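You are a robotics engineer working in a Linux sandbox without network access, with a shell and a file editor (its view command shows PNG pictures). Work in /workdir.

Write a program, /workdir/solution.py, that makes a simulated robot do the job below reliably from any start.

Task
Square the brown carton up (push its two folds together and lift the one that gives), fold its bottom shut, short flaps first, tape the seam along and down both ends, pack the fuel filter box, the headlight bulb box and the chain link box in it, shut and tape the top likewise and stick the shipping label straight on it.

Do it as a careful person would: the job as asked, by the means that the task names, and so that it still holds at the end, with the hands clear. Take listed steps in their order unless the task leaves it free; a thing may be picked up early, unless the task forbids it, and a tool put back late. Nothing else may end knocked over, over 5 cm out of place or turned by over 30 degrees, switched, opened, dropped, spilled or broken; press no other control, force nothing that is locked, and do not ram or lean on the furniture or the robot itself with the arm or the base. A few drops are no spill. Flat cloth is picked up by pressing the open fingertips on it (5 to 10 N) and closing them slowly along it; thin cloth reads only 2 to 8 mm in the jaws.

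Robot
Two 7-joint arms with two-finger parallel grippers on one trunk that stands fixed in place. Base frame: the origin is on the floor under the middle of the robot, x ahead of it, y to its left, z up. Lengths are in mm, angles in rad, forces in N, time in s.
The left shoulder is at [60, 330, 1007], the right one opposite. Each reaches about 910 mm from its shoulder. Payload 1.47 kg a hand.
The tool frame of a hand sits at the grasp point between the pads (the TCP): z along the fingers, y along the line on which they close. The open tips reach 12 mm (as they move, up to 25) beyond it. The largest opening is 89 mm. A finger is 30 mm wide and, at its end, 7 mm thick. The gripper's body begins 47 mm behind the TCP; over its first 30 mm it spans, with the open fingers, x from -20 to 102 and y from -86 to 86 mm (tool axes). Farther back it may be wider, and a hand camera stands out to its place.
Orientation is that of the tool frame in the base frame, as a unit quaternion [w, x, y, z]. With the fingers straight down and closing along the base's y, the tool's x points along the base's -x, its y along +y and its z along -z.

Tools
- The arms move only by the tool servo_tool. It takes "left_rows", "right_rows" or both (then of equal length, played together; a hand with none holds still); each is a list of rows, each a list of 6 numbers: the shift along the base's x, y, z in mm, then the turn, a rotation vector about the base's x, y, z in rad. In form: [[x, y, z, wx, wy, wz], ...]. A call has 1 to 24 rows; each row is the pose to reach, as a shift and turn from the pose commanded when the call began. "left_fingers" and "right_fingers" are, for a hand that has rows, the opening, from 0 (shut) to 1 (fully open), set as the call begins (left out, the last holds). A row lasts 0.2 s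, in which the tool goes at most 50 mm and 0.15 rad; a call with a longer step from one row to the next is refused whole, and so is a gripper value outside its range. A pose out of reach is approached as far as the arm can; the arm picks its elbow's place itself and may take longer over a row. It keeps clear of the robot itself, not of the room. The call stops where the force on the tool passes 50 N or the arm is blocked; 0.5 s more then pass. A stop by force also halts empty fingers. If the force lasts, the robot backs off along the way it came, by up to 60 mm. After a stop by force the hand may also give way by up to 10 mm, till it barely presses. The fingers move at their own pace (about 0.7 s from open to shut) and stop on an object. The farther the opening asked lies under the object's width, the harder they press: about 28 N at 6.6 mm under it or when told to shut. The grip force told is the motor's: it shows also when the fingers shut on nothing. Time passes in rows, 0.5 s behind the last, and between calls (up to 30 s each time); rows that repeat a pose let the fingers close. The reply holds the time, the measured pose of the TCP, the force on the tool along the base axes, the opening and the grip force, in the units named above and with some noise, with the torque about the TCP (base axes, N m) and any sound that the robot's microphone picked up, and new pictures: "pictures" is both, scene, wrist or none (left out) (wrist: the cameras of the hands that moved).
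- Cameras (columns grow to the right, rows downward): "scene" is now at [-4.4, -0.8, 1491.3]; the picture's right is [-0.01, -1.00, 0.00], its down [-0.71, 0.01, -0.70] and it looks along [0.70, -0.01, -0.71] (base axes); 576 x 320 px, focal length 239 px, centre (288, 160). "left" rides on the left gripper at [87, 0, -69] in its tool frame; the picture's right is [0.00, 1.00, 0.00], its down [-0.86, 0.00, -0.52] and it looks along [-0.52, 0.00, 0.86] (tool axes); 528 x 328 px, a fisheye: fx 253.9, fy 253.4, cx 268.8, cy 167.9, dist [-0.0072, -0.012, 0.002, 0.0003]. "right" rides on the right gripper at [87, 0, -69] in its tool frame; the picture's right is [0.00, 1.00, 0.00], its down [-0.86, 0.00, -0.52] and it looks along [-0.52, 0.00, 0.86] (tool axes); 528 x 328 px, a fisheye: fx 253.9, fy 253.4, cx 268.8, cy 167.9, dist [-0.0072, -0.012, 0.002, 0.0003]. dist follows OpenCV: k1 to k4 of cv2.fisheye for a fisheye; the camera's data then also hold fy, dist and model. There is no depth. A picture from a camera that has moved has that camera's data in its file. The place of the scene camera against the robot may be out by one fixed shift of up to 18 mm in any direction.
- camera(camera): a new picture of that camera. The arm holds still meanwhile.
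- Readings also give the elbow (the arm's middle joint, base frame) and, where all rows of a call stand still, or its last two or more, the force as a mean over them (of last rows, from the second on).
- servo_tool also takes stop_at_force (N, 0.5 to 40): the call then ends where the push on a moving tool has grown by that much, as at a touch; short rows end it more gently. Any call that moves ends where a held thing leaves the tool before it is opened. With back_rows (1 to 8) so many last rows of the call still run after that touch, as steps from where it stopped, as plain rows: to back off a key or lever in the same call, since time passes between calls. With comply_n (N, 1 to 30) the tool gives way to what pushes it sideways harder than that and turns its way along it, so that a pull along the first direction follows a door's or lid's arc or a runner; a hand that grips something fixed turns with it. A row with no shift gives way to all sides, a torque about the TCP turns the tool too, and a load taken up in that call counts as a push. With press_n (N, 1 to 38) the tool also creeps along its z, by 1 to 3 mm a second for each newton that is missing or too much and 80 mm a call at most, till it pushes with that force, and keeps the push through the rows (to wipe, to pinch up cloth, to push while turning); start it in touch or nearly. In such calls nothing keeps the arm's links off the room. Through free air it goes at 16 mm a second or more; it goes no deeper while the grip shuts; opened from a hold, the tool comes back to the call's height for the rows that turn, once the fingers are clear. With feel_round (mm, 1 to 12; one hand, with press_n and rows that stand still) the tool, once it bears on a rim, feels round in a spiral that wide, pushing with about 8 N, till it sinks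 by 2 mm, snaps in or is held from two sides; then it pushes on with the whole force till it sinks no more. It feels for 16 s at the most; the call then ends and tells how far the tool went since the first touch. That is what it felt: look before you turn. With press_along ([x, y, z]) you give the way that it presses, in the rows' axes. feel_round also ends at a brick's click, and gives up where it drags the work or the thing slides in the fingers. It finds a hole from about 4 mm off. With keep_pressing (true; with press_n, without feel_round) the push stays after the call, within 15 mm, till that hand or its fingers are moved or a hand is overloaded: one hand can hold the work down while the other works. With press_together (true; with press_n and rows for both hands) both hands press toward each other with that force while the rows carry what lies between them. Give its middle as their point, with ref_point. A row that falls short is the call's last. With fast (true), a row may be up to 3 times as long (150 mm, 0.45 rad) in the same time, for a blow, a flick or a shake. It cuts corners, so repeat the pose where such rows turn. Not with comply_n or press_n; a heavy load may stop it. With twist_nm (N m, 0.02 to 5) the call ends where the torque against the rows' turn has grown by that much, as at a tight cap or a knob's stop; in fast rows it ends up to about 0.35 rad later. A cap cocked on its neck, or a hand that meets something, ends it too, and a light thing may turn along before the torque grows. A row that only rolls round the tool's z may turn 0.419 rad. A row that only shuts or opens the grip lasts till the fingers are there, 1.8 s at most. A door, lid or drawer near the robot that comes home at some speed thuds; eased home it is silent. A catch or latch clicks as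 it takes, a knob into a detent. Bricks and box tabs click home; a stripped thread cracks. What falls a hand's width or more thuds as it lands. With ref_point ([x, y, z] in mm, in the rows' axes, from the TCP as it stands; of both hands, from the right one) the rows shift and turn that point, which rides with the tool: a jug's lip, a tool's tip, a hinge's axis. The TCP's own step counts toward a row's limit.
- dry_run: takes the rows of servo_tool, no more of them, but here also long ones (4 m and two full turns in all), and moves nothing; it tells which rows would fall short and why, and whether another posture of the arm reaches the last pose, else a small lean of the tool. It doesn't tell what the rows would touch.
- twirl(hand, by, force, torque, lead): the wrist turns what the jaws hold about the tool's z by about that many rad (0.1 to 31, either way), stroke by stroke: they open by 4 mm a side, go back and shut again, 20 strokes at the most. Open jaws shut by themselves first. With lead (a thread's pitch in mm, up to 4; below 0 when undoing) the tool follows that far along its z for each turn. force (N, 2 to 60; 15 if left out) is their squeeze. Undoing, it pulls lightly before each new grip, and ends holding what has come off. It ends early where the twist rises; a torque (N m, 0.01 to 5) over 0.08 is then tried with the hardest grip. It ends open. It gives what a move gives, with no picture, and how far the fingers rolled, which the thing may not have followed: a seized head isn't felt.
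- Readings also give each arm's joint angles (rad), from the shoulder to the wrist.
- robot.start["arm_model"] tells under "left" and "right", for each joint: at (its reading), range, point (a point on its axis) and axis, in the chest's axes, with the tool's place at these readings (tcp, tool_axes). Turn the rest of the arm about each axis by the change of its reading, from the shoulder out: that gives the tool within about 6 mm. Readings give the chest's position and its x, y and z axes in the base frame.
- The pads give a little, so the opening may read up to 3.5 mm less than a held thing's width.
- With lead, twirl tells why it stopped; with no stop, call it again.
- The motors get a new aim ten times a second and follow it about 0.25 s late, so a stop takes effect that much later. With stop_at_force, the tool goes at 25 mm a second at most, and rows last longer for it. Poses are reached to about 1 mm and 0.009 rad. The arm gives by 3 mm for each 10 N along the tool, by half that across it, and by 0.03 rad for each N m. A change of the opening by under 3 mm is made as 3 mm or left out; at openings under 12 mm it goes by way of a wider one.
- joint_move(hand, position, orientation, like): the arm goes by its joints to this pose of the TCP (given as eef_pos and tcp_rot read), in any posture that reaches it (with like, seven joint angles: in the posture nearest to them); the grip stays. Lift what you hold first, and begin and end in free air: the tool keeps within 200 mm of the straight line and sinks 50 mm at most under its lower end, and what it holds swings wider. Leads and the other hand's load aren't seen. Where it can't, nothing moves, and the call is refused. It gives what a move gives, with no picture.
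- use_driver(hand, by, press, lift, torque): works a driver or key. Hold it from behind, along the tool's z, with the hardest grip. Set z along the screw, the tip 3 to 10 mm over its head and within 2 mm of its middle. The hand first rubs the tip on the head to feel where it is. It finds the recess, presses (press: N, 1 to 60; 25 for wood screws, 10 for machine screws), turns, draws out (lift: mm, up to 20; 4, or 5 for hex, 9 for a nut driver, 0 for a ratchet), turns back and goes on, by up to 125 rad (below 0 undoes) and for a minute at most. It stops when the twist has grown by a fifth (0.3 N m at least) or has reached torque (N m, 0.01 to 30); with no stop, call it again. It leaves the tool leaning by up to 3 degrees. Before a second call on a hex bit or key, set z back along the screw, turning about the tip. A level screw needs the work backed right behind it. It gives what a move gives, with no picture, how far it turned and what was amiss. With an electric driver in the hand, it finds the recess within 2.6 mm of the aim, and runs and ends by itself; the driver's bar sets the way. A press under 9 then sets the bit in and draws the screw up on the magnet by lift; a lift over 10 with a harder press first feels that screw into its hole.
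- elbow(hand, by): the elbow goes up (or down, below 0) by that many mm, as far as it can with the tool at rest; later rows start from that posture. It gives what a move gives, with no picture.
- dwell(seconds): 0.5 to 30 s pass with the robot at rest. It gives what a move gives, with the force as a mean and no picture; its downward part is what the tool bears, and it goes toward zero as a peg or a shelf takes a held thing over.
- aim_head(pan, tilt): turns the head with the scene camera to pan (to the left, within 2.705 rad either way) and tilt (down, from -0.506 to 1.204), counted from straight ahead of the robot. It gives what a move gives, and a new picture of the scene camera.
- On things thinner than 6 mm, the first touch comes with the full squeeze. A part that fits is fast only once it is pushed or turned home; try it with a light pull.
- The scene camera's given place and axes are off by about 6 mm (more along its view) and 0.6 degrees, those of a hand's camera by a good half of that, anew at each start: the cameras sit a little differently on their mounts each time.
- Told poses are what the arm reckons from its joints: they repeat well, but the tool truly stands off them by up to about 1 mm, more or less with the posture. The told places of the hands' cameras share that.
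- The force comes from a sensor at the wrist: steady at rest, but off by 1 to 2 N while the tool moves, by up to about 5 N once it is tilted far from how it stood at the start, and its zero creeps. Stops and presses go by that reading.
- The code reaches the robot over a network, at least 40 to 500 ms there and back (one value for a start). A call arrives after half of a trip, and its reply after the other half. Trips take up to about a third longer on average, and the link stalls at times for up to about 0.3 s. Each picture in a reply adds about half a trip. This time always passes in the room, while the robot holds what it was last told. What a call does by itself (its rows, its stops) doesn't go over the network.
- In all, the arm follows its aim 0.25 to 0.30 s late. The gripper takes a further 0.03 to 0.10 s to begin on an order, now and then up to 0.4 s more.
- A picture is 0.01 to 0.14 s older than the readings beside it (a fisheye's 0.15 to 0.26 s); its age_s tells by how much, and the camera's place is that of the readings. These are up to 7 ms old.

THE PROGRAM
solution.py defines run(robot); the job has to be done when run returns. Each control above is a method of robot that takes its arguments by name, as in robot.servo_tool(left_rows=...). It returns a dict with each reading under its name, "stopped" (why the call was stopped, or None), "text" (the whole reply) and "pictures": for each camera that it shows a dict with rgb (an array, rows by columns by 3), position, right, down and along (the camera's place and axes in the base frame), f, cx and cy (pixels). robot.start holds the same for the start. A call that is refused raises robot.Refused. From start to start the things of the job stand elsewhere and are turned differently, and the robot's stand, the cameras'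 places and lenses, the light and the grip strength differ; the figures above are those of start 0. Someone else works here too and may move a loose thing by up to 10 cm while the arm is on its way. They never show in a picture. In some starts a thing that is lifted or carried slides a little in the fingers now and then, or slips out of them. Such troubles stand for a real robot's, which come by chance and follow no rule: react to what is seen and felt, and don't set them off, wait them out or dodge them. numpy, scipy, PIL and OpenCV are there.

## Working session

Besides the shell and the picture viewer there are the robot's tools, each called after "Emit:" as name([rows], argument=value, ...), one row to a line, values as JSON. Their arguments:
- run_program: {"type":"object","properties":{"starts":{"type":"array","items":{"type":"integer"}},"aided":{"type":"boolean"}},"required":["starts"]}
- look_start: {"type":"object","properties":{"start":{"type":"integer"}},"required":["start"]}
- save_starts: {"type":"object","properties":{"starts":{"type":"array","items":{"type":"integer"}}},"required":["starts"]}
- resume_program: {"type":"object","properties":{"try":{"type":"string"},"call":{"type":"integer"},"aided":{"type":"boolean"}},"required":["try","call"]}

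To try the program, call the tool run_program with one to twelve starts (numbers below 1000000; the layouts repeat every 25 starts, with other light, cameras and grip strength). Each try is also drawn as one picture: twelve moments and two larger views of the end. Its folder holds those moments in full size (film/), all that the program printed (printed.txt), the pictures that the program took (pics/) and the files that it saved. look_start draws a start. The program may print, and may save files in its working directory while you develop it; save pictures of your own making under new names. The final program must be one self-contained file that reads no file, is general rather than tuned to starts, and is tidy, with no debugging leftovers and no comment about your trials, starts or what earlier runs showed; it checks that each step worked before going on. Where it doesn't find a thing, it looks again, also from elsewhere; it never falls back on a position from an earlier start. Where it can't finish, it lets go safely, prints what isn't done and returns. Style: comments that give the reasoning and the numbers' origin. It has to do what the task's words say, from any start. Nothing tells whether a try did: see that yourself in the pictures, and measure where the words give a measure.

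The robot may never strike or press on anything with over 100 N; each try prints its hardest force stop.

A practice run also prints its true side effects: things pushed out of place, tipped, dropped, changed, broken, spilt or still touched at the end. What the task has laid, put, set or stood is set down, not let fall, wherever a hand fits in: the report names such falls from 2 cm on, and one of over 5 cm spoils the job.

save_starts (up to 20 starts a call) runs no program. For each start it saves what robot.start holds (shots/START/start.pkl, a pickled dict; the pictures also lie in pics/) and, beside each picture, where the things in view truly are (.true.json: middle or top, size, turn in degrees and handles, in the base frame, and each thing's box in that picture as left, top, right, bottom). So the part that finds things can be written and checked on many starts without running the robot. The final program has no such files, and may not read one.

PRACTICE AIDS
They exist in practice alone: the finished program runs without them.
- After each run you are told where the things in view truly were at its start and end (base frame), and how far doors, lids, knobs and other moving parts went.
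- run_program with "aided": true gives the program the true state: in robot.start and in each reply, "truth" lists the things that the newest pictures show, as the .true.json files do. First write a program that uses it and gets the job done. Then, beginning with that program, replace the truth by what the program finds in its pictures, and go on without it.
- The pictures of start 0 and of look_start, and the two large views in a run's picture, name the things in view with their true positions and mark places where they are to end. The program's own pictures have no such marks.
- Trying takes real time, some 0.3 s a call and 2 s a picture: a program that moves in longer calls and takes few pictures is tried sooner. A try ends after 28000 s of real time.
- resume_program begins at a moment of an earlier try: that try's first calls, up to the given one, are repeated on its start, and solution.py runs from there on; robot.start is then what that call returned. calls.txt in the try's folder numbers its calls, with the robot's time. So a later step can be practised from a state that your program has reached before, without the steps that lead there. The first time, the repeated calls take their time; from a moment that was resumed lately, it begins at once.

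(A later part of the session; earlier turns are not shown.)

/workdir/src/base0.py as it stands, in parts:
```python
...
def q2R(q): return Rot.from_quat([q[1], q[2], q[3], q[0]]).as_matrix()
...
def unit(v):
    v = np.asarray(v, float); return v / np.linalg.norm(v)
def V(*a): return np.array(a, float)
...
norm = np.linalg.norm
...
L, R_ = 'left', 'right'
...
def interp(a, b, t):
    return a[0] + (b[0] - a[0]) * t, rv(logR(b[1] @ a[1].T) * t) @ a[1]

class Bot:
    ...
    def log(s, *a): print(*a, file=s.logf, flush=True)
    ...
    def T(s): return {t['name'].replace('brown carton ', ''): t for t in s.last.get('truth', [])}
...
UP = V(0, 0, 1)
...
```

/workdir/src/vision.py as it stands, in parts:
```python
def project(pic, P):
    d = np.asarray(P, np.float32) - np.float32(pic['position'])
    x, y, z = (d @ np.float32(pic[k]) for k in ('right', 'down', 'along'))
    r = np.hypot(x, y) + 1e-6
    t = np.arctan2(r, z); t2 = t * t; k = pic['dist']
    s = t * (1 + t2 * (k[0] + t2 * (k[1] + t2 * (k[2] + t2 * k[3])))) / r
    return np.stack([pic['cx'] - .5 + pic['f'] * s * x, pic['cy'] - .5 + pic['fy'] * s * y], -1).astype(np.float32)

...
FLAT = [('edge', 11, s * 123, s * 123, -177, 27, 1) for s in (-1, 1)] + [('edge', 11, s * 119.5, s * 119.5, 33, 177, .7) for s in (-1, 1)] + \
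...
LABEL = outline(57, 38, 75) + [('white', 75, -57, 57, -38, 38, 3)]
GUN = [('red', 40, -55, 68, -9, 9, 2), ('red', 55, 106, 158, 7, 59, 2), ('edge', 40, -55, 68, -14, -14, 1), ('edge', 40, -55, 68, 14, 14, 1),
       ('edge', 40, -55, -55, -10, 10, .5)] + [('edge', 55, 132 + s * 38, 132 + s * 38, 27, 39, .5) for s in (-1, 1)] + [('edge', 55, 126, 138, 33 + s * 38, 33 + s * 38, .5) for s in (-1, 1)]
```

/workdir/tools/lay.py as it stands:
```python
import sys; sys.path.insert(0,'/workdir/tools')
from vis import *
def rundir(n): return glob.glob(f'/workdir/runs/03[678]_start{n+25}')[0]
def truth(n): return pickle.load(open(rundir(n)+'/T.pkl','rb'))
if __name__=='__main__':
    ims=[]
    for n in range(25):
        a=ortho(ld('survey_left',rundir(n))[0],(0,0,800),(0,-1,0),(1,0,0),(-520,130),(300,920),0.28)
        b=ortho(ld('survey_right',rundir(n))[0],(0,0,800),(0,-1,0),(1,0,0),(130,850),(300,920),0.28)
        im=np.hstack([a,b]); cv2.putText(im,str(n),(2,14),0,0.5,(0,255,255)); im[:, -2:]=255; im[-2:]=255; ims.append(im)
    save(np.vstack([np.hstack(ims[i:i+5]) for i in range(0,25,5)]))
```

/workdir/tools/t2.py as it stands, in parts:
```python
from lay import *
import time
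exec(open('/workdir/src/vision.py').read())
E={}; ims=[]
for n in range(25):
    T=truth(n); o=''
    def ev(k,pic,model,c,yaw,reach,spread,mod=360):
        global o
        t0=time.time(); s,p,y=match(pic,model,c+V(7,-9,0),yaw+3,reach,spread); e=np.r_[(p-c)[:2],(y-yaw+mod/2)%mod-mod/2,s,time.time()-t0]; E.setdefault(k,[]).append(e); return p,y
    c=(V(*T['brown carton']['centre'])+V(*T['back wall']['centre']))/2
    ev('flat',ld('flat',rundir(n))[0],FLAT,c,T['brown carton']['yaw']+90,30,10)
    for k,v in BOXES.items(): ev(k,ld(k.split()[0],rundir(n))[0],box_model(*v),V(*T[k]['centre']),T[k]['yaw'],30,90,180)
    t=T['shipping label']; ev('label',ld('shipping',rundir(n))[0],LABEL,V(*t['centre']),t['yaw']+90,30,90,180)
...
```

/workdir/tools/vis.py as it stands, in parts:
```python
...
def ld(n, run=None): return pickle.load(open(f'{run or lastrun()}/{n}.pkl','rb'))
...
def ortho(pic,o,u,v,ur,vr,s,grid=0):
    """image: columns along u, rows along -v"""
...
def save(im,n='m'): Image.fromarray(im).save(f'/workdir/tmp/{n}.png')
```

View /workdir/tmp/m.png

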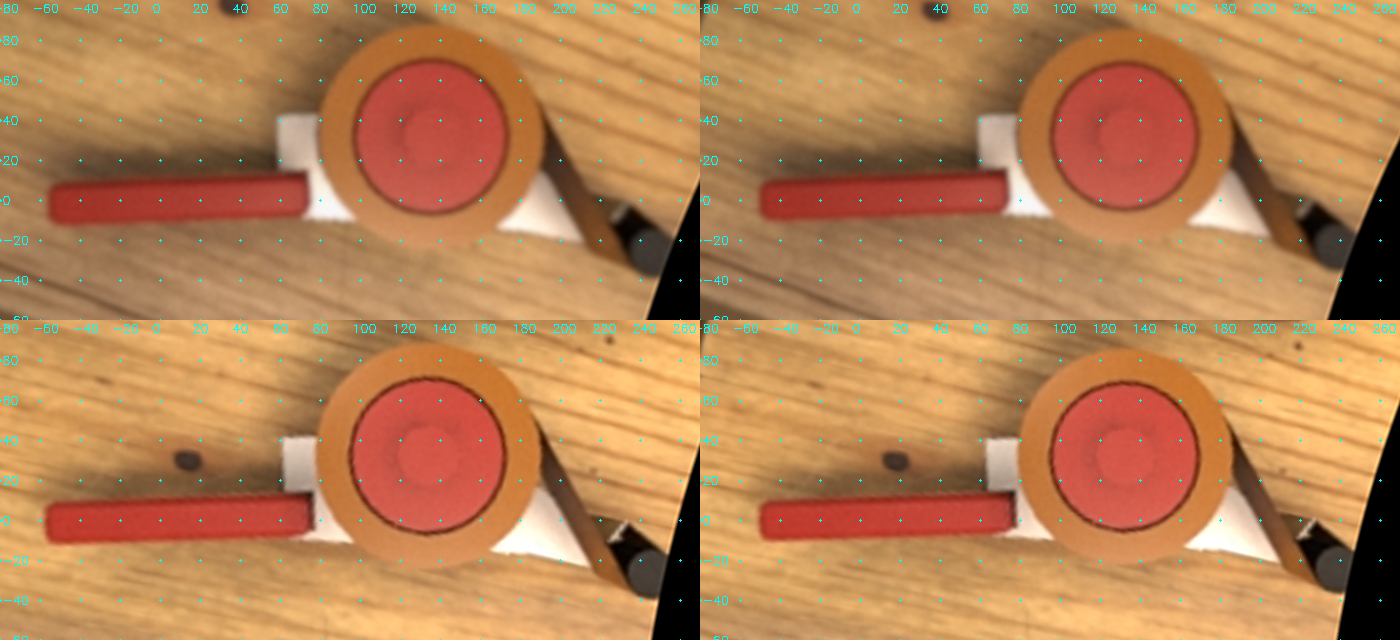

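```bash
cd /workdir && python3 - <<'E'
s=open('src/vision.py').read()
s=s[:s.index('GUN =')]+'''GUN = [('red', 40, -58, 66, -9, 9, 2), ('red', 55, 104, 156, 2, 54, 2), ('edge', 40, -55, 66, -11, -11, 1), ('edge', 40, -55, 66, 11, 11, 1),
       ('edge', 40, -58, -58, -8, 8, .5)] + [('edge', 55, 130 + s * 38, 130 + s * 38, 22, 34, .5) for s in (-1, 1)] + [('edge', 55, 124, 136, 28 + s * 38, 28 + s * 38, .5) for s in (-1, 1)]
'''
open('src/vision.py','w').write(s)
E
cd tools; python3 t2.py | tail -1; cat > t3.py <<'E'
from lay import *
ims=[]
for n in (0,3,8,12):
  for nm,h in (('chain',L),('gun',R_)):
    pic,_,rd=ld(nm,rundir(n)); p=V(*rd[h+'_eef_pos']); R=q2R(rd[h+'_tcp_rot'])
    if n==0: print(R.T@(pic['position']-p), 100*R.T@pic['along'], rd[h+'_finger_gap'], {k:v for k,v in pic.items() if k not in('rgb','position','right','down','along')})
    ims.append(ortho(pic,p+15*R[:,0],R[:,1],R[:,2],(-80,80),(-40,30),5,10))
save(np.vstack([np.hstack(ims[i:i+2]) for i in (0,2,4)]))
E
python3 t3.py
```

```text
gun mean [-0.03  0.   -0.51  0.94  0.17] sd [2.56 2.16 0.35 0.   0.04] min [-6.58 -4.91 -1.14  0.93  0.14] max [3.95 4.42 0.24 0.94 0.25]
[ 85.3   0.2 -68.6] [-51.7   0.   85.6] 88.7 {'f': 253.9, 'cx': 268.8, 'cy': 167.9, 'fy': 253.4, 'dist': array([-0., -0.,  0.,  0.]), 'model': 'fisheye', 'age_s': 0.217}
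[ 86.8   0.2 -69.4] [-51.8   0.2  85.6] 88.7 {'f': 253.9, 'cx': 268.8, 'cy': 167.9, 'fy': 253.4, 'dist': array([-0., -0.,  0.,  0.]), 'model': 'fisheye', 'age_s': 0.158}
```

View /workdir/tmp/m.png

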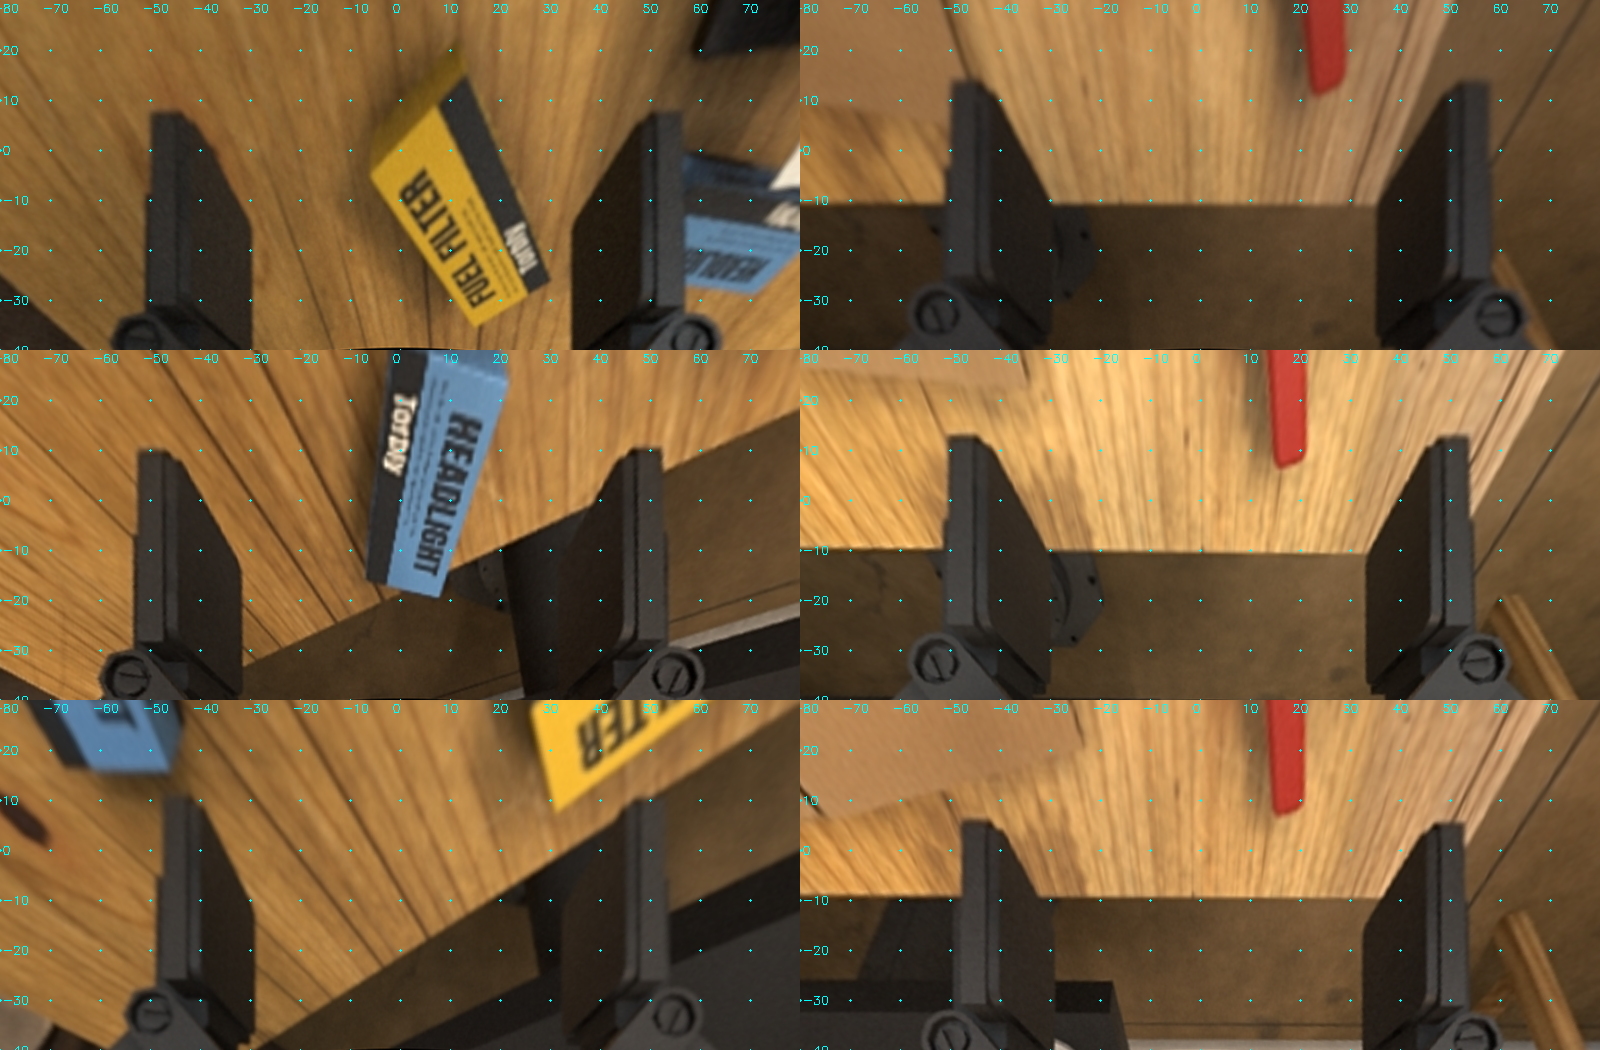

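```bash
cd /workdir && cat >> src/vision.py <<'E'
CAM_P = V(87, 0, -69)
CAM_AXES = {'right': V(0, 1, 0), 'down': V(-0.856, 0, -0.517), 'along': V(-0.517, 0, 0.856)}
def mount_error(pics):
    """Shift of a hand camera on its mount (tool axes), from the outer corners of the open fingertips."""
    cam = dict(pics[0], position=CAM_P, **CAM_AXES)
    img = np.minimum(np.max([p['rgb'][..., 0] for p in pics], 0), 150).astype(np.float32)
    y, z = np.arange(35, 70, .25), np.arange(-12, 28, .25)
    A, b, seen = np.zeros((3, 3)), np.zeros(3), []
    for side in (-1, 1):
        P = V(15, 0, 0) + side * y[:, None, None] * V(0, 1, 0) + z[None, :, None] * UP
        o = cv2.remap(img, project(cam, P), None, cv2.INTER_LINEAR)
        k = np.zeros((41, 81), np.float32)
        k[15:20, :38], k[21:26, :38] = -1 / 190, 1 / 190
        k[:18, 35:40] -= 1 / 90; k[:18, 41:46] += 1 / 90
        r = cv2.matchTemplate(o, k, cv2.TM_CCORR)
        i, j = np.unravel_index(np.argmax(r), r.shape)
        ray = unit(P[i + 20, j + 40] - CAM_P); N = np.eye(3) - np.outer(ray, ray)
        A += N; b += N @ (V(15, 51.6 * side, 11) - CAM_P); seen += [*P[i + 20, j + 40][1:], r[i, j]]
    return np.linalg.solve(A, b), seen
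def corrected(pic, err):
    R = sum(np.outer(pic[k], v) for k, v in CAM_AXES.items())
    return dict(pic, position=pic['position'] + R @ err)
E
cd tools; python3 - <<'E'
s=open('t2.py').read()
s=s.replace("    T=truth(n); o=''\n","""    T=truth(n); o=''
    P={}
    for names in (('survey_left','fuel','headlight','chain','shipping'),('survey_right','flat','gun')):
        ps=[vis.ld(k,rundir(n))[0] for k in names]; e,seen=mount_error(ps); E.setdefault(names[0],[]).append(np.r_[e,seen])
        for k,p in zip(names,ps): P[k]=corrected(p,e)
    ld=lambda k,d:[P[k]]
""").replace('import time','import time,vis')
open('t2.py','w').write(s)
E
python3 t2.py
```

```text
survey_left mean [ -1.07   0.11   0.31 -52.57  11.91 130.45  52.37  11.95 131.71] sd [ 2.94  2.02  3.5   2.89  2.76 12.57  3.1   2.7  12.85] min [ -6.39  -4.4   -7.46 -58.5    7.   102.39  48.     6.75  96.41] max [  4.21   4.39   6.19 -47.5   17.75 150.73  61.    17.5  154.08]
survey_right mean [ -0.48   0.34   0.3  -52.41  11.37 142.45  51.64  11.24 139.69] sd [ 2.75  2.38  2.84  3.43  2.94 10.48  2.77  3.07 13.41] min [ -4.91  -4.12  -5.92 -59.25   5.25 118.45  45.     4.5  108.76] max [  6.     6.92   5.34 -45.5   16.75 157.62  57.25  17.   158.02]
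flat mean [-0.38  0.38  0.04  0.71  0.13] sd [1.64 1.37 0.27 0.02 0.  ] min [-3.25 -2.68 -0.59  0.68  0.12] max [2.52 3.77 0.38 0.75 0.14]
fuel filter box mean [-0.68  0.49  0.02  0.77  0.05] sd [0.86 0.97 0.51 0.01 0.  ] min [-2.12 -0.93 -0.67  0.75  0.05] max [1.29 2.5  1.05 0.79 0.05]
headlight bulb box mean [-0.24  0.33  0.1   0.8   0.04] sd [0.65 0.86 0.55 0.01 0.  ] min [-1.6  -1.22 -0.64  0.78  0.04] max [1.08 1.77 0.98 0.82 0.04]
chain link box mean [-0.11  0.23 -0.05  0.8   0.03] sd [0.63 0.83 0.62 0.01 0.  ] min [-1.85 -1.14 -0.88  0.77  0.03] max [0.98 2.02 1.24 0.81 0.03]
label mean [-0.02  0.31 -0.04  0.87  0.06] sd [0.84 0.81 0.31 0.01 0.  ] min [-1.82 -1.36 -0.72  0.84  0.06] max [2.03 1.69 0.29 0.89 0.07]
gun mean [-0.24 -0.31 -0.47  0.94  0.14] sd [1.69 1.09 0.37 0.   0.  ] min [-3.62 -2.3  -1.04  0.93  0.13] max [2.89 1.72 0.34 0.95 0.15]
```

```bash
cd /workdir
cut -c1-150 runs/012*/log.txt | head -32; cut -c1-110 runs/021*/log.txt | head -14; cut -c1-120 runs/026*/log.txt | head -19
```

```text
6 table [488.2 -73.  802.8] [0.  0.2 0.4] [ 487.8 -489.6  801.6] [-0.1 -0.1  0.5] 2.0 ([488.0, -185.0, 802.0], 0)
7 up [488.2 -73.  802.8] [-0.1  0.2  0.1] [ 487.6 -489.4  809. ] [ 0.   0.  -0.2] 2.0 ([488.0, -185.0, 802.0], 0)
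8 touch [489.2 -70.6 802.9] [-0.2  1.   0.1] [ 488.3 -426.4  809. ] [ 0.  -1.1 -0.6] 2.0 ([489.0, -174.0, 802.0], 0)
9 push [489.9 -69.  802.9] [-0.2  3.6  1. ] [ 487.5 -424.3  809.5] [-0.1 -4.2 -0.7] 2.0 ([489.0, -172.0, 802.0], 0)
10 push [490.7 -66.8 803. ] [-0.7  7.1  2. ] [ 487.2 -421.3  809.9] [ 0.  -8.4 -0.2] 2.0 ([490.0, -170.0, 802.0], 0)
11 push [491.3 -64.9 802.9] [-0.7  9.9  2.8] [ 487.7 -418.8  810.1] [  0.  -11.8  -0.2] 2.1 ([490.0, -167.0, 802.0], 0)
12 lift [491.5 -63.9 802.9] [-0.9 11.1  3. ] [ 487.2 -417.9  814.2] [ -0.2 -12.9  -0.3] 2.1 ([490.0, -167.0, 803.0], 1)
13 lift [491.5 -63.6 802.9] [-0.8 11.3  3.3] [ 487.5 -417.5  818.3] [  0.  -13.1   0.1] 2.1 ([490.0, -166.0, 804.0], 1)
14 lift [491.6 -63.4 802.9] [-0.7 11.5  3.4] [ 487.7 -417.3  822.9] [ -0.3 -12.9  -0.3] 2.1 ([490.0, -166.0, 806.0], 2)
15 push [492.  -62.4 803. ] [-0.8 13.5  4. ] [ 487.8 -414.9  823.5] [ -0.5 -16.    0.7] 7.5 ([491.0, -165.0, 802.0], 0)
16 a12 [490.8 -67.7 803.1] [0.  5.8 1.9] [ 486.7 -420.2  832.4] [ 0.3 -4.7  0. ] 8.2 ([490.0, -170.0, 804.0], 1)
17 a20 [490.5 -67.7 802.8] [0.  5.6 1.1] [ 487.2 -418.9  852.1] [ 0.  -4.6  0. ] 7.8 ([490.0, -170.0, 810.0], 4)
18 a30 [490.4 -66.7 802.8] [-0.9  7.   2. ] [ 487.9 -413.4  878. ] [ 0.3 -9.6  1.5] 7.7 ([490.0, -169.0, 818.0], 9)
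19 a45 [488.5 -69.2 805. ] [-0.5  3.7 -1.5] [ 487.2 -388.1  906.5] [-0.1 -3.6  0.5] 41.2 ([488.0, -173.0, 805.0], 0)
20 a60 [488.6 -69.3 809.1] [-0.4  2.6 -1.3] [ 486.6 -357.4  929.8] [ 0.1 -2.7  0.7] 59.0 ([488.0, -174.0, 805.0], 2)
21 a75 [489.4 -69.6 812.9] [-0.1  3.1 -0.4] [ 488.  -322.5  946.8] [-0.2 -3.4  4.3] 75.4 ([489.0, -175.0, 806.0], 3)
22 a85 [488.8 -71.4 816.1] [ 0.8 -0.3  2.5] [ 488.3 -296.8  953.3] [-0.1 -2.5  6.7] 87.1 ([489.0, -178.0, 807.0], 3)
23 Loff [ 488.6  -10.5 1014.8] [-0.2  0.  -0.2] [ 488.3 -296.6  952.8] [ 0.5 -2.   6.1] 84.0 ([489.0, -177.0, 802.0], 0)
24 a95 [ 488.7  -10.6 1014.9] [-0.4 -0.3 -0.1] [ 488.3 -270.5  953.4] [ 1.  -0.9  6.4] 94.0 ([489.0, -177.0, 802.0], 0)
25 a105 [ 488.7  -10.6 1014.9] [-0.4 -0.3 -0.3] [ 488.5 -244.7  949.8] [1.  0.3 6.8] 104.2 ([489.0, -177.0, 802.0], 0)
26 a115 [ 488.6  -10.6 1015. ] [-0.4 -0.4 -0.3] [ 488.5 -219.7  940.5] [0.4 1.3 6.3] 114.7 ([489.0, -177.0, 802.0], 0)
27 a125 [ 488.7  -10.6 1014.9] [-0.1 -0.2 -0.1] [ 488.2 -197.9  926.4] [0.7 1.8 4.1] 125.3 ([489.0, -177.0, 802.0], 0)
28 a135 [ 488.6  -10.7 1015. ] [-0.1 -0.4 -0.2] [ 487.7 -181.2  910.2] [-0.5 -2.6  6.5] 135.0 ([488.0, -180.0, 802.0], 0)
29 a145 [ 488.   -10.9 1015.3] [-0.4 -0.3 -0.1] [ 492.3 -173.   909.6] [ -8.  -17.5  37.5] 135.1 ([492.0, -173.0, 802.0], 0)
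30 STOP row 5 (right hand): the held thing left the tool; the commanded pose is now the
30 a130 [ 488.8  -10.7 1014.9] [-0.1 -0.1 -0.1] [ 486.6 -188.8  915.1] [0.  0.1 0.3] 132.4 ([487.0, -183.0, 802.0], 0)
31 a115 [ 488.7  -10.7 1014.9] [-0.1 -0.5 -0.2] [ 487.6 -221.3  936.6] [-1.1  0.7  2.3] 118.3 ([488.0, -185.0, 802.0], 0)
32 a105 [ 488.7  -10.6 1014.9] [-0.2 -0.5  0. ] [ 488.1 -245.3  946.4] [-0.6  1.2  4. ] 108.7 ([489.0, -186.0, 802.0], 0)
33 a95 [ 488.6  -10.6 1015. ] [-0.6 -0.2  0.1] [ 488.  -270.3  951.9] [-1.   1.1  5.2] 98.8 ([489.0, -186.0, 802.0], 0)
34 a90 [ 488.6  -10.6 1015. ] [-0.1 -0.1  0. ] [ 488.3 -283.1  952.8] [-2.1  0.4  6.5] 93.9 ([489.0, -186.0, 802.0], 0)
35 back [ 488.8  -10.7 1014.9] [-0.3 -0.3  0. ] [ 487.8 -303.7  989.2] [0.1 0.4 0. ] 86.5 ([489.0, -186.0, 802.0], 0)
1 hold L [ 493.  -115.3 1000. ] [-1.3  2.1 15.9] R [ 489.9 -468.9 1122.1] [-1.2 -0.8 -3. ] bbf=90.3 btf=1.8 bw
2 near roller [  -0.4 -135.    -0.1] F [0. 0. 0.] M 0.07 L [-1.2  1.6 15.7] [ 0.7 -0.9 -0.7  2.5 -0.7  0.7 -2.
3 touch roller [  -0.6 -127.    -0.4] F [-0.2  0.2  0.2] M -0.06 L [-0.8  1.2  5.7] [ 0.7 -0.9 -0.7  2.5 -0.7 
4 press roller [   1.3 -123.3   -1. ] F [ 0.1 -6.   0.3] M -1.09 L [-0.3  3.1  5.7] [ 0.7 -0.9 -0.7  2.5 -0.7 
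4  L [ 494.6 -113.9 1003.5] [-0.3  3.1  5.7] R [ 490.2 -370.1 1119.4] [-0.8 -6.9 -2.7] bbf=86.7 btf=1.9 bw=92.
5 up roller [   0.1 -121.9   23.5] F [ 0.  -5.  -0.4] M -1.06 L [0.1 3.2 6. ] [ 0.7 -0.9 -0.7  2.4 -0.7  0.7 -
6 up roller [   1.  -119.2   51.7] F [-0.3 -3.8  2.7] M -0.59 L [0.2 3.  5.7] [ 0.7 -0.9 -0.6  2.4 -0.6  0.8 -
7 corner roller [   0.4 -117.8   56. ] F [-0.1 -2.6 -0.1] M -0.57 L [-0.2  2.8  6.1] [ 0.7 -0.9 -0.6  2.4 -0.7
8 corner roller [   1.5 -115.9   60.4] F [-0.6 -3.8  1.9] M -0.74 L [-0.2  2.5  5.7] [ 0.7 -0.8 -0.5  2.3 -0.7
9 corner roller [   1.4 -109.9   64.4] F [-0.8 -1.7  4.7] M -0.33 L [-0.4  1.7  5.3] [ 0.7 -0.8 -0.4  2.3 -0.7
11 top roller [  1.5 -87.   64.1] F [-0.3 -0.4  6.8] M 0.12 L [0.1 1.2 4.1] [ 0.7 -0.7 -0.4  2.3 -0.7  0.9 -2.
12 top roller [  0.5 -57.1  64.2] F [-0.2 -0.1  7.4] M 0.09 L [0.  1.1 4. ] [ 0.7 -0.7 -0.3  2.3 -0.7  0.9 -2.
13 top roller [  0.4 -27.7  63.9] F [-0.7 -0.3  7.5] M 0.09 L [-0.1  1.2  4. ] [ 0.7 -0.7 -0.3  2.3 -0.7  0.9 
15  L [ 493.7 -114.8 1002.1] [-0.1  1.2  4. ] R [ 489.4 -230.  1191.8] [-1.6 -1.2  4.5] bbf=88.9 bw=92.0 fbf=8
5 cmd 10.0 63.0 78 roller [ 0.2  9.8 64.2] F [ 0.4 -0.4  6.5] M 0.03 rip, rip [419.0, -187.0, 924.0]
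6 cmd 50.0 63.6 60 roller [-0.9 49.9 64.5] F [0.2 0.3 4.7] M -0.04 rip, rip [419.0, -187.0, 924.0]
7 cmd 85.0 63.7 40 roller [-0.8 85.  64.2] F [-0.3 -0.1  2.6] M 0.17 rip, rip [419.0, -187.0, 924.0]
8 cmd 104.0 62.1 40 roller [ -0.6 102.5  64.1] F [-0.6 -0.4  3.7] M -0.09 None [419.0, -187.0, 924.0]
9 cmd 108.5 61.4 40 roller [ -0.8 106.6  63.9] F [-0.5 -0.2  4.5] M -0.24 rip [419.0, -187.0, 924.0]
10 cmd 111.1 61.3 40 roller [ -0.5 113.5  61.3] F [-0.7  2.3  3.3] M 0.35 None [419.0, -187.0, 924.0]
11 cmd 113.5 60.2 40 roller [ -1.  116.1  58.8] F [-0.4  1.5  0.7] M 0.53 None [419.0, -187.0, 924.0]
12 cmd 114.7 57.7 40 roller [ -0.2 117.1  55.6] F [-0.4  0.5 -0.4] M 0.52 None [419.0, -187.0, 924.0]
13 cmd 114.4 54.9 40 roller [ -0.5 116.9  55.7] F [-0.1  3.2  2.5] M 0.55 None [419.0, -187.0, 924.0]
14 cmd 115.0 53.3 40 roller [ -0.4 116.8  55.6] F [0.  3.7 4.3] M 0.37 None [419.0, -187.0, 924.0]
15 cmd 115.6 51.5 40 roller [ -0.3 116.7  55.6] F [0.1 3.8 5.4] M 0.29 None [419.0, -187.0, 924.0]
16 cmd 115.5 46.0 40 roller [ -0.8 120.   44.5] F [-0.3  3.   0.1] M 0.98 rip [419.0, -187.0, 924.0]
17 cmd 114.7 40.0 40 roller [ -0.9 119.8  38. ] F [-0.2  4.   0.2] M 1.00 None [419.0, -187.0, 924.0]
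18 cmd 114.7 32.0 40 roller [ -0.4 120.1  29.8] F [-0.3  4.   0.2] M 1.00 rip [419.0, -187.0, 924.0]
19 cmd 114.7 22.0 40 roller [ -0.9 120.   20.4] F [0.2 4.2 0.3] M 1.00 None [419.0, -187.0, 924.0]
20 cmd 114.9 12.0 40 roller [ -0.7 120.   10.9] F [-0.2  3.6  0.1] M 0.99 rip [419.0, -187.0, 924.0]
21 cmd 114.6 2.0 40 roller [ -0.8 119.8   0.8] F [0.1 4.  0.3] M 0.98 None [419.0, -187.0, 924.0]
22 cmd 114.6 -8.0 40 roller [ -0.8 119.7  -9.7] F [-0.4  3.5  0.7] M 1.09 None [419.0, -187.0, 924.0]
23 cmd 114.2 -18.0 40 roller [ -0.5 120.1 -19.4] F [-0.5  3.8  0.2] M 1.00 None [419.0, -187.0, 924.0]
```

```bash
mkdir -p /workdir/prog && cd /workdir/prog && cat > a_base.py <<'E'
"""Erects, tapes, packs and labels a shipping carton with two arms.

Lengths are in mm, forces in N, angles in degrees. A pose is (position, rotation matrix).
The carton's axes are x across the seam (away from the robot), y along the seam (to the left)
and z up, from the middle of its four walls.
"""
import itertools
import math
from collections import namedtuple

import cv2
import numpy as np
from numpy.linalg import norm
from scipy.spatial.transform import Rotation


class Setback(Exception):
    """A step did not come out as planned; it may be tried again after a new look."""


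# ---------------------------------------------------------------- geometry

def V(*values):
    return np.array(values, float)


X, Y, UP = np.eye(3)


def sind(angle):
    return math.sin(math.radians(angle))


def cosd(angle):
    return math.cos(math.radians(angle))


def wrap(angle, period=360):
    return (angle + period / 2) % period - period / 2


def unit(v):
    return v / norm(v)


def heading(v):
    return math.degrees(math.atan2(v[1], v[0]))


def Ry(angle):
    c, s = cosd(angle), sind(angle)
    return V([c, 0, s], [0, 1, 0], [-s, 0, c])


def Rz(angle):
    c, s = cosd(angle), sind(angle)
    return V([c, -s, 0], [s, c, 0], [0, 0, 1])


def turn_between(Ra, Rb):
    return Rotation.from_matrix(Rb @ Ra.T).as_rotvec()


def blend(a, b, t):
    return a[0] + (b[0] - a[0]) * t, Rotation.from_rotvec(turn_between(a[1], b[1]) * t).as_matrix() @ a[1]


def ori(azimuth, tilt=0, roll=0):
    """Fingers down, then swung by tilt toward the azimuth. With no roll the camera is on that side."""
    return Rz(azimuth) @ Ry(-tilt) @ np.diag([1., -1., -1.]) @ Rz(roll)


def put(point, R, offset):
    """The pose that brings a point of the tool (offset, in tool axes) to a point of the room."""
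    return point - R @ V(*offset), R


def moved(pose, shift):
    return pose[0] + shift, pose[1]


class Place(namedtuple('Place', 'p yaw')):
    """Where a thing stands: a point on the table and a turn about the vertical."""

    def at(self, x=0, y=0, z=0):
        return self.p + Rz(self.yaw) @ V(x, y, z)

    def shifted(self, x=0, y=0):
        return Place(self.at(x, y), self.yaw)


# ---------------------------------------------------------------- the robot and the things

LEFT, RIGHT = HANDS = 'left', 'right'
SIDE = {LEFT: 1, RIGHT: -1}
SHOULDER = {LEFT: V(60, 330, 1007), RIGHT: V(60, -330, 1007)}
OPEN = 89
TIP = 24.6                      # the shut fingertips, beyond the TCP
WRIST, WRIST_OFFSET = 247, 76   # the sixth joint lies this far behind and beside the TCP (arm model)
CAMERA = V(87, 0, -69)
CAMERA_AXES = {'right': Y, 'down': V(-0.856, 0, -0.517), 'along': V(-0.517, 0, 0.856)}

TABLE = 800
BOARD = 3.5
HALF_L, HALF_W = 105, 75        # the carton's inside; its creases lie on the inner faces
SHORT_HINGE, LONG_HINGE = 44, 48
FLAP = 76
LID = LONG_HINGE + BOARD        # from the middle to a shut end
RIM = LONG_HINGE + FLAP         # from the middle to an open end
FOLD = HALF_L + HALF_W          # from the middle of the flat carton to either fold
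LYING = HALF_W + BOARD          # height of the middle when the carton lies on a long wall
LABEL_HEIGHT = 75               # on its stand

Box = namedtuple('Box', 'colour length width height')
BOXES = {'fuel filter box': Box('yellow', 100, 50, 45),
         'headlight bulb box': Box('blue', 85, 45, 40),
         'chain link box': Box('green', 65, 40, 28)}


def tip_reach(gap):
    """The fingers swing on links, so their tips stand out less as they open."""
    return float(np.interp(gap, [0, 30, 45, 60, 75, 89], [TIP, 25.3, 24, 21.5, 17.7, 12.5]))


def wrist_place(hand, pose):
    """Where the sixth joint comes to lie: off the tool's axis, toward the shoulder."""
    z = pose[1][:, 2]
    back = pose[0] - WRIST * z
    out = back - SHOULDER[hand]
    return back - WRIST_OFFSET * unit(out - z * (out @ z))


def in_reach(hand, pose):
    """Upper arm and forearm make 649 mm; 625 leaves the elbow a little bent."""
    return norm(wrist_place(hand, pose) - SHOULDER[hand]) < 625


def hand_points(pose, gap):
    """Points on the outside of a gripper: fingers, links, body, camera and plug housing."""
    tip, g = tip_reach(gap), gap / 2
    profile = [(g, tip), (g + 7, tip), (g + 8, tip - 30), (g + 16, tip - 45), (g + 34, tip - 58), (g + 41, tip - 66)]
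    points = [(x, y, z) for x in (-15, 0, 15) for y, z in profile]
    points += [(x, y, z) for y in (0, 45) for x, z in ((-20, -47), (20, -47), (-38, -80), (38, -80))]
    points += [(102, 20, -58), (72, 20, -75), (-62, 25, -105), (-62, 25, -145)]
    points = V(*points)
    return np.vstack([points, points * [1, -1, 1]]) @ pose[1].T + pose[0]


# An upright block on the table, with its outline rounded off by a radius.
Block = namedtuple('Block', 'place half_x half_y height radius', defaults=[0])


def blocks_of(name, place):
    if name in BOXES:
        box = BOXES[name]
        return [Block(place, box.length / 2, box.width / 2, box.height)]
    if name == 'label':         # with the column and the foot of its stand
        return [Block(place.shifted(5), 63, 39, LABEL_HEIGHT + 2), Block(place.shifted(18), 55, 55, 15)]
    return [Block(place.shifted(10), 70, 12, 42), Block(place.shifted(130, 28), 0, 0, 58, 56),  # handle, roll
            Block(place.shifted(215, -15), 20, 15, 58, 15)]                                     # and nose of the gun


def clearance(points, blocks):
    """The least distance from the points to the blocks; 0 if one is inside."""
    least = 999
    for block in blocks:
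        local = (points - block.place.p) @ Rz(block.place.yaw)
        aside = norm(np.maximum(abs(local[:, :2]) - (block.half_x, block.half_y), 0), axis=1) - block.radius
        least = min(least, np.hypot(np.maximum(aside, 0), np.maximum(local[:, 2] - block.height, 0)).min())
    return least


def footprint(place, half_x, half_y):
    """Points over a rectangle on the table, so close that the smallest box can't stand between them."""
    xs, ys = (np.linspace(-h, h, int(h / 13) + 2) for h in (half_x, half_y))
    return (xs[:, None, None] * X + ys[None, :, None] * Y).reshape(-1, 3) @ Rz(place.yaw).T + place.p


E
cat > b_vision.py <<'E'
# ---------------------------------------------------------------- seeing

def project(pic, points):
    """Pixel places of points of the room in a fisheye picture."""
    d = np.float32(points - pic['position'])
    x, y, z = (d @ np.float32(pic[axis]) for axis in ('right', 'down', 'along'))
    r = np.hypot(x, y) + 1e-6
    t = np.arctan2(r, z)
    s = t * np.polyval(np.float32([*pic['dist'][::-1], 1]), t * t) / r
    return np.float32(np.stack([pic['cx'] - .5 + pic['f'] * s * x, pic['cy'] - .5 + pic['fy'] * s * y], -1))


def overhead(pic, centre, yaw, half, px):
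    """The picture laid on the level plane through centre, px mm to a pixel, with its first axis along yaw.

    Its channels are log green and the logs of red and of blue over green, which shade does not change.
    """
    if 'tones' not in pic:
        r, g, b = np.log(np.float32(pic['rgb']) + 12).transpose(2, 0, 1)   # 12 quiets the grain in the dark
        pic['tones'] = np.dstack([g, r - g, b - g])
    xs, ys = (np.arange(-round(h / px), round(h / px) + 1) * px for h in half)
    points = centre + xs[:, None, None] * Rz(yaw)[:, 0] + ys[None, :, None] * Rz(yaw)[:, 1]
    return cv2.remap(pic['tones'], project(pic, points), None, cv2.INTER_LINEAR, borderMode=cv2.BORDER_REPLICATE), points


def ramp(value, none, full):
    return np.clip((value - none) / (full - none), 0, 1)


# How much a pixel looks like each stuff. Typical (red, blue) tones: wood (.30, -.52), card (.31, -.42),
# yellow (.25, -.80), blue (-.16, .15), green (-.16, -.35), red (.75, -.17), white (.06, -.10).
COLOURS = {
    'yellow': lambda g, r, b: ramp(b, -.60, -.70) * ramp(r, .40, .33) * ramp(r, 0, .1) * ramp(g, 3.8, 4.1),
    'blue': lambda g, r, b: ramp(b - r, .12, .22) * ramp(b, -.05, .03) * ramp(g, 3.6, 3.9),
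    'green': lambda g, r, b: ramp(r, 0, -.08) * ramp(b, -.12, -.22) * ramp(g, 3.6, 3.9),
    'red': lambda g, r, b: ramp(r + b, .15, .28) * ramp(r, .35, .45),
    'white': lambda g, r, b: ramp(g, 4.95, 5.15) * ramp(b - r, -.35, -.25),
    'card': lambda g, r, b: ramp(abs(b + .42), .12, .06) * ramp(abs(r - .31), .14, .08) * ramp(g, 3.9, 4.2),
    'wood': lambda g, r, b: ramp(abs(b + .5), .2, .15) * ramp(abs(r - .31), .16, .12) * ramp(g, 4.3, 4.5),
}

# A model is a list of marks: level lines or patches, given in the thing's axes at a height z over the table,
# where a picture should show an 'edge', a dark 'line' or one of the colours.
Mark = namedtuple('Mark', 'kind z x0 x1 y0 y1 weight', defaults=[1])


def outline(kind, z, x0, x1, y0, y1):
    return [Mark(kind, z, x, x, y0, y1) for x in (x0, x1)] + [Mark(kind, z, x0, x1, y, y) for y in (y0, y1)]


def panel(colour, z, x0, x1, y0, y1):
    return outline('edge', z, x0, x1, y0, y1) + [Mark(colour, z, x0, x1, y0, y1, 2)]


def box_model(box, floor=0):
    return panel(box.colour, floor + box.height, -box.length / 2, box.length / 2, -box.width / 2, box.width / 2)


def label_model(height):
    return panel('white', height, -57, 57, -38, 38)


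def rim_model(middle):
    """The cut edges of four upright flaps, for a carton whose middle is so high."""
    w, l = HALF_W + BOARD / 2, HALF_L + BOARD / 2
    return [mark for s in (-1, 1) for mark in (
        Mark('line', middle + RIM - 1, s * w, s * w, -100, 100),
        Mark('line', middle + SHORT_HINGE + FLAP - 1, -70, 70, s * l, s * l))]


def lid_model(middle, left_end=HALF_L):
    """Two shut long flaps and their seam, as far to the left as they can be seen."""
    z, w = middle + LID, HALF_W + 1
    return [Mark('edge', z, -w, -w, -100, left_end), Mark('edge', z, w, w, -100, left_end),
            Mark('edge', z - 5, -70, 70, -HALF_L - 2, -HALF_L - 2), Mark('line', z, 0, 0, -100, left_end),
            Mark('card', z, -70, 70, -100, left_end)]


# The two slots between the flaps lie 30 mm left of the middle when the bottom flaps face the robot.
FLAT_MODEL = [mark for s in (-1, 1) for mark in (
    Mark('edge', 11, s * 123, s * 123, -177, 27), Mark('edge', 11, s * 119.5, s * 119.5, 33, 177, .7),
    Mark('edge', 11, -118, 118, s * 176 - 1, s * 176 - 1), Mark('line', 11, s * 84 - 34, s * 84 + 34, 30, 30, 1.5))
] + [Mark('card', 11, -115, 115, -170, 170, 2)]

# The gun lies on its side: the red handle along x, and the red hub of the roll, 38 mm in radius.
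GUN_MODEL = [Mark('red', 40, -58, 66, -9, 9, 2), Mark('red', 55, 104, 156, 2, 54, 2),
             Mark('edge', 40, -58, -58, -8, 8, .5)] + [mark for s in (-1, 1) for mark in (
                 Mark('edge', 40, -55, 66, s * 11, s * 11), Mark('edge', 55, 130 + s * 38, 130 + s * 38, 21, 33, .5),
                 Mark('edge', 55, 124, 136, 27 + s * 38, 27 + s * 38, .5))]

# For each thing: its model, and the least score that counts as seen (about 80 % of a clear view's).
MODELS = {'flat carton': (FLAT_MODEL, .55), 'tape gun': (GUN_MODEL, .72), 'label': (label_model(LABEL_HEIGHT), .7),
          **{name: (box_model(box), .64) for name, box in BOXES.items()}}


def response(image, kind, axis, px):
    """From 0 to 1, how well each pixel shows a colour, or an edge or dark line met along the axis."""
    if kind in COLOURS:
        return COLOURS[kind](*image.transpose(2, 0, 1))
    size = [round(3 / px) | 1] * 2
    size[axis] = round(14 / px) | 1             # smoothing along a line takes out grain and print
    smooth = cv2.blur(image if kind == 'edge' else image[..., 0], tuple(size))
    step = max(1, round((2 if kind == 'edge' else 5) / px))
    before, after = np.roll(smooth, step, axis), np.roll(smooth, -step, axis)
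    if kind == 'edge':
        contrast = np.sqrt((after - before) ** 2 @ np.float32([1, 4, 4]))
    else:
        contrast = np.maximum(np.minimum(before, after) - smooth, 0)
    return contrast / (contrast + .12)          # saturates, so that one strong edge can't outvote the rest


def sweep(pic, model, centre, reach, yaws, px):
    """The best (score, place) of a model on a grid within reach of centre."""
    half = [max(abs(v) for mark in model for v in mark[i:i + 2]) + reach + 8 + 3 * px for i in (2, 4)]
    n, total = round(reach / px), sum(mark.weight for mark in model)
    best = -1, None
    for yaw in yaws:
        planes, sums, score = {}, {}, 0
        for kind, z, x0, x1, y0, y1, weight in model:
            if z not in planes:
                planes[z] = overhead(pic, centre + z * UP, yaw, half, px)[0]
            axis = int(x0 != x1)
            if (kind, z, axis) not in sums:
                sums[kind, z, axis] = cv2.integral(response(planes[z], kind, axis, px))
            ci, cj = (size // 2 - n for size in planes[z].shape[:2])
            i0, i1 = ci + round(x0 / px), ci + round(x1 / px) + 1
            j0, j1 = cj + round(y0 / px), cj + round(y1 / px) + 1
            a, b, c, d = (sums[kind, z, axis][i:i + 2 * n + 1, j:j + 2 * n + 1] for i in (i0, i1) for j in (j0, j1))
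            score = score + (a - b - c + d) * (weight / total / (i1 - i0) / (j1 - j0))
        i, j = np.unravel_index(np.argmax(score), score.shape)
        if score[i, j] > best[0]:
            best = score[i, j], Place(centre, yaw).shifted((i - n) * px, (j - n) * px)
    return best


def match(pic, model, guess, reach, spread):
    """The best (score, place) within reach (mm) and spread (degrees) of a guess, from coarse to fine."""
    size = max(abs(v) for mark in model for v in mark[2:6])
    for px in (3, 1.5, .75) if size > 80 else (2, 1, .5):
        step = math.degrees(px / size) * (2 if px >= 2 else 1)      # moves the model's rim by a pixel or two
        count = math.ceil(spread / step)
        score, guess = sweep(pic, model, guess.p, reach, guess.yaw + step * np.arange(-count, count + 1), px)
        reach, spread = 2 * px, step
    return score, Place(guess.p, wrap(guess.yaw))


def spot(pic, name, near, reach):
    """The place of a thing within reach of a point, however it is turned, or None."""
    model, least = MODELS[name]
    symmetric = name not in ('flat carton', 'tape gun')
    if symmetric:       # one patch of a colour of its own: begin where that colour is densest
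        patch = model[-1]
        image, points = overhead(pic, near + patch.z * UP, 0, (reach, reach), 3)
        density = cv2.GaussianBlur(response(image, patch.kind, 0, 3), (0, 0), patch.y1 / 3)
        near, reach = points.reshape(-1, 3)[np.argmax(density)] - patch.z * UP, 36
    score, place = match(pic, model, Place(near, 0), reach, 90 if symmetric else 180)
    return place if score > least else None


def mount_error(pics):
    """How far a hand camera sits off its told place (tool axes), from where it sees the open fingertips."""
    camera = dict(pics[0], position=CAMERA, **CAMERA_AXES)
    # The dark fingers stay put while the table passes behind them, so each pixel's brightest value outlines them.
    image = np.float32(np.minimum(np.max([pic['rgb'][..., 0] for pic in pics], 0), 150))
    corner = np.zeros((41, 81), np.float32)     # dark within the outer side and the tip; 4 pixels to a mm
    corner[15:20, :38], corner[21:26, :38] = -1 / 190, 1 / 190
    corner[:18, 35:40] -= 1 / 90
    corner[:18, 41:46] += 1 / 90
    ys, zs = np.arange(35, 70, .25), np.arange(-12, 32, .25)
    A, b = np.zeros((3, 3)), np.zeros(3)
    for side in (-1, 1):
        points = 15 * X + side * ys[:, None, None] * Y + zs[None, :, None] * UP
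        fit = cv2.matchTemplate(cv2.remap(image, project(camera, points), None, cv2.INTER_LINEAR), corner, cv2.TM_CCORR)
        i, j = np.unravel_index(np.argmax(fit), fit.shape)
        ray = unit(points[i + 20, j + 40] - CAMERA)
        across = np.eye(3) - np.outer(ray, ray)
        A += across
        b += across @ (V(15, side * (OPEN / 2 + 7), 11) - CAMERA)
    error = np.linalg.solve(A, b)
    return error if norm(error) < 15 else np.zeros(3)      # more than that is no mount error but a bad fit


def held_centre(pic, colour):
    """The pixel in the middle of the largest patch of a colour: of the held thing, which is nearest."""
    r, g, b = np.log(np.float32(cv2.blur(pic['rgb'], (3, 3))) + 12).transpose(2, 0, 1)
    mask = cv2.morphologyEx(np.uint8(COLOURS[colour](g, r - g, b - g) > .5), cv2.MORPH_CLOSE, np.ones((9, 9)))
    count, _, stats, centres = cv2.connectedComponentsWithStats(mask)
    return centres[1 + np.argmax(stats[1:, cv2.CC_STAT_AREA])] if count > 1 else V(-999, -999)


E
cat > c_arms.py <<'E'
# ---------------------------------------------------------------- moving

def view_pose(hand, target, distance):
    """A pose whose camera has the target in the part of the picture that the fingers leave free."""
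    out = target - SHOULDER[hand]
    aim = V(-sind(19), 0, cosd(19))     # 12 degrees above the picture's middle
    for tilt in range(19, 60, 5):       # straight down where the arm reaches, else aslant
        R = ori(heading(out) if hand == LEFT else 0, tilt)
        pose = target - R @ (aim * distance + CAMERA), R
        if in_reach(hand, pose):
            break
    return pose


# Out of each other's way, and higher than the standing carton.
REST = {LEFT: (V(450, 260, 1130), ori(-30, 25)), RIGHT: (V(450, -560, 1130), ori(20, 25))}


class Arms:
    """The robot's controls, in absolute poses."""

    def __init__(self, robot):
        self.robot = robot
        self.readings = dict(robot.start)
        self.aim = {hand: self.pose(hand) for hand in HANDS}        # the commanded poses
        self.holding = {hand: False for hand in HANDS}
        self.mount = {hand: np.zeros(3) for hand in HANDS}

    def call(self, control, **arguments):
        reply = getattr(self.robot, control)(**arguments)
        self.readings.update(reply)
        return reply

    def pose(self, hand):
        w, x, y, z = self.readings[hand + '_tcp_rot']
        return V(*self.readings[hand + '_eef_pos']), Rotation.from_quat([x, y, z, w]).as_matrix()

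    def force(self, hand):
        return V(*self.readings[hand + '_force'])

    def gap(self, hand):
        return self.readings[hand + '_finger_gap']

    def wait(self, seconds=.5):
        self.call('dwell', seconds=seconds)

    def unwind(self, hand, pose):
        """Goes by the joints to a pose with the elbow up and the wrist in the middle of its range."""
        x, y, z, w = Rotation.from_matrix(pose[1]).as_quat().tolist()
        swing = -SIDE[hand] * math.radians(heading(pose[0] - SHOULDER[hand]))
        self.call('joint_move', hand=hand, position=pose[0].tolist(), orientation=[w, x, y, z],
                  like=[swing, -.2, 0, 1.7, 0, 1.3, 0])
        self.wait()
        self.aim[hand] = self.pose(hand)

    def path(self, ways, gaps=None, step=45, turn=.14, touch=None):
        """Takes the hands together through {hand: [poses]}, by step mm and turn rad a row at most.

        With touch (N) it ends at a contact, and tells whether there was one.
        """
        rows, last = [], {hand: self.aim[hand] for hand in ways}
        for poses in zip(*ways.values()):
            goal = dict(zip(ways, poses))
            count = math.ceil(max(max(norm(goal[h][0] - last[h][0]) / step,
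                                      norm(turn_between(last[h][1], goal[h][1])) / turn, 1) for h in ways))
            rows += [{h: blend(last[h], goal[h], (i + 1) / count) for h in ways} for i in range(count)]
            last = goal
        for first in range(0, len(rows), 24):
            batch = rows[first:first + 24]
            arguments = {'stop_at_force': touch} if touch else {}
            for hand in ways:
                p, R = self.aim[hand]
                arguments[hand + '_rows'] = [np.r_[row[hand][0] - p, turn_between(R, row[hand][1])].tolist() for row in batch]
                if gaps and hand in gaps and not first:
                    arguments[hand + '_fingers'] = gaps[hand] / OPEN
            stopped = self.call('servo_tool', **arguments)['stopped']
            if not stopped:
                self.aim.update(batch[-1])
                continue
            self.aim.update({hand: self.pose(hand) for hand in ways})
            if 'left the tool' in stopped and not any(self.holding[hand] for hand in ways):
                # Only card that lay between open fingers has come away: go on from the nearest row.
                done = np.argmin([sum(norm(row[h][0] - self.aim[h][0]) for h in ways) for row in batch])
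                return self.path({h: [row[h] for row in rows[first + done:]] for h in ways}, None, step, turn, touch)
            if touch and 'as was asked' in stopped:
                return True
            raise Setback(stopped)
        return False

    def move(self, hand, *poses, gap=None, **pace):
        return self.path({hand: poses}, None if gap is None else {hand: gap}, **pace)

    def shift(self, hand, by, **pace):
        return self.move(hand, moved(self.aim[hand], by), **pace)

    def grip(self, hand, gap):
        self.move(hand, self.aim[hand], gap=gap)

    def travel(self, goals, over, gaps=None, **pace):
        """Takes the hands to {hand: pose}: up to the height over, across, and down."""
        ways = {}
        for hand, goal in goals.items():
            start, end = (moved(pose, max(over - pose[0][2], 0) * UP) for pose in (self.aim[hand], goal))
            # Half way as seen from the resting hand, so that the wrist never takes the way past its limit.
            rest = REST[hand][1]
            half = Rotation.from_rotvec((turn_between(rest, start[1]) + turn_between(rest, end[1])) / 2)
            ways[hand] = [start, ((start[0] + end[0]) / 2, half.as_matrix() @ rest), end, goal]
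        self.path(ways, gaps, **pace)

    def rest(self, *hands):
        away = {hand: REST[hand] for hand in hands if norm(self.aim[hand][0] - REST[hand][0]) > 5}
        if away:
            self.travel(away, REST[LEFT][0][2])

    def bear(self, hand, pose, newtons):
        """From free air, presses down where the pose just touches; tells how far below it the hand came.

        The arm gives about 0.7 mm for each newton.
        """
        free = self.force(hand)[2]
        self.move(hand, moved(pose, -.6 * newtons * UP), step=8)
        for _ in range(3):
            missing = newtons - (self.force(hand)[2] - free)
            if abs(missing) < 2:
                break
            self.shift(hand, -np.clip(.6 * missing, -5, 4) * UP)
        return pose[0][2] - self.pose(hand)[0][2]

    def picture(self, hand):
        self.wait()     # the arm is still settling after a move, and a picture is up to 0.26 s old
        pic = self.call('camera', camera=hand)['pictures'][hand]
        return dict(pic, position=V(*pic['position']) + self.pose(hand)[1] @ self.mount[hand])

    def look(self, hand, target, distance, over):
        self.travel({hand: view_pose(hand, target, distance)}, over, {hand: OPEN})
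        return self.picture(hand)


E
```

```text
(no output)
```

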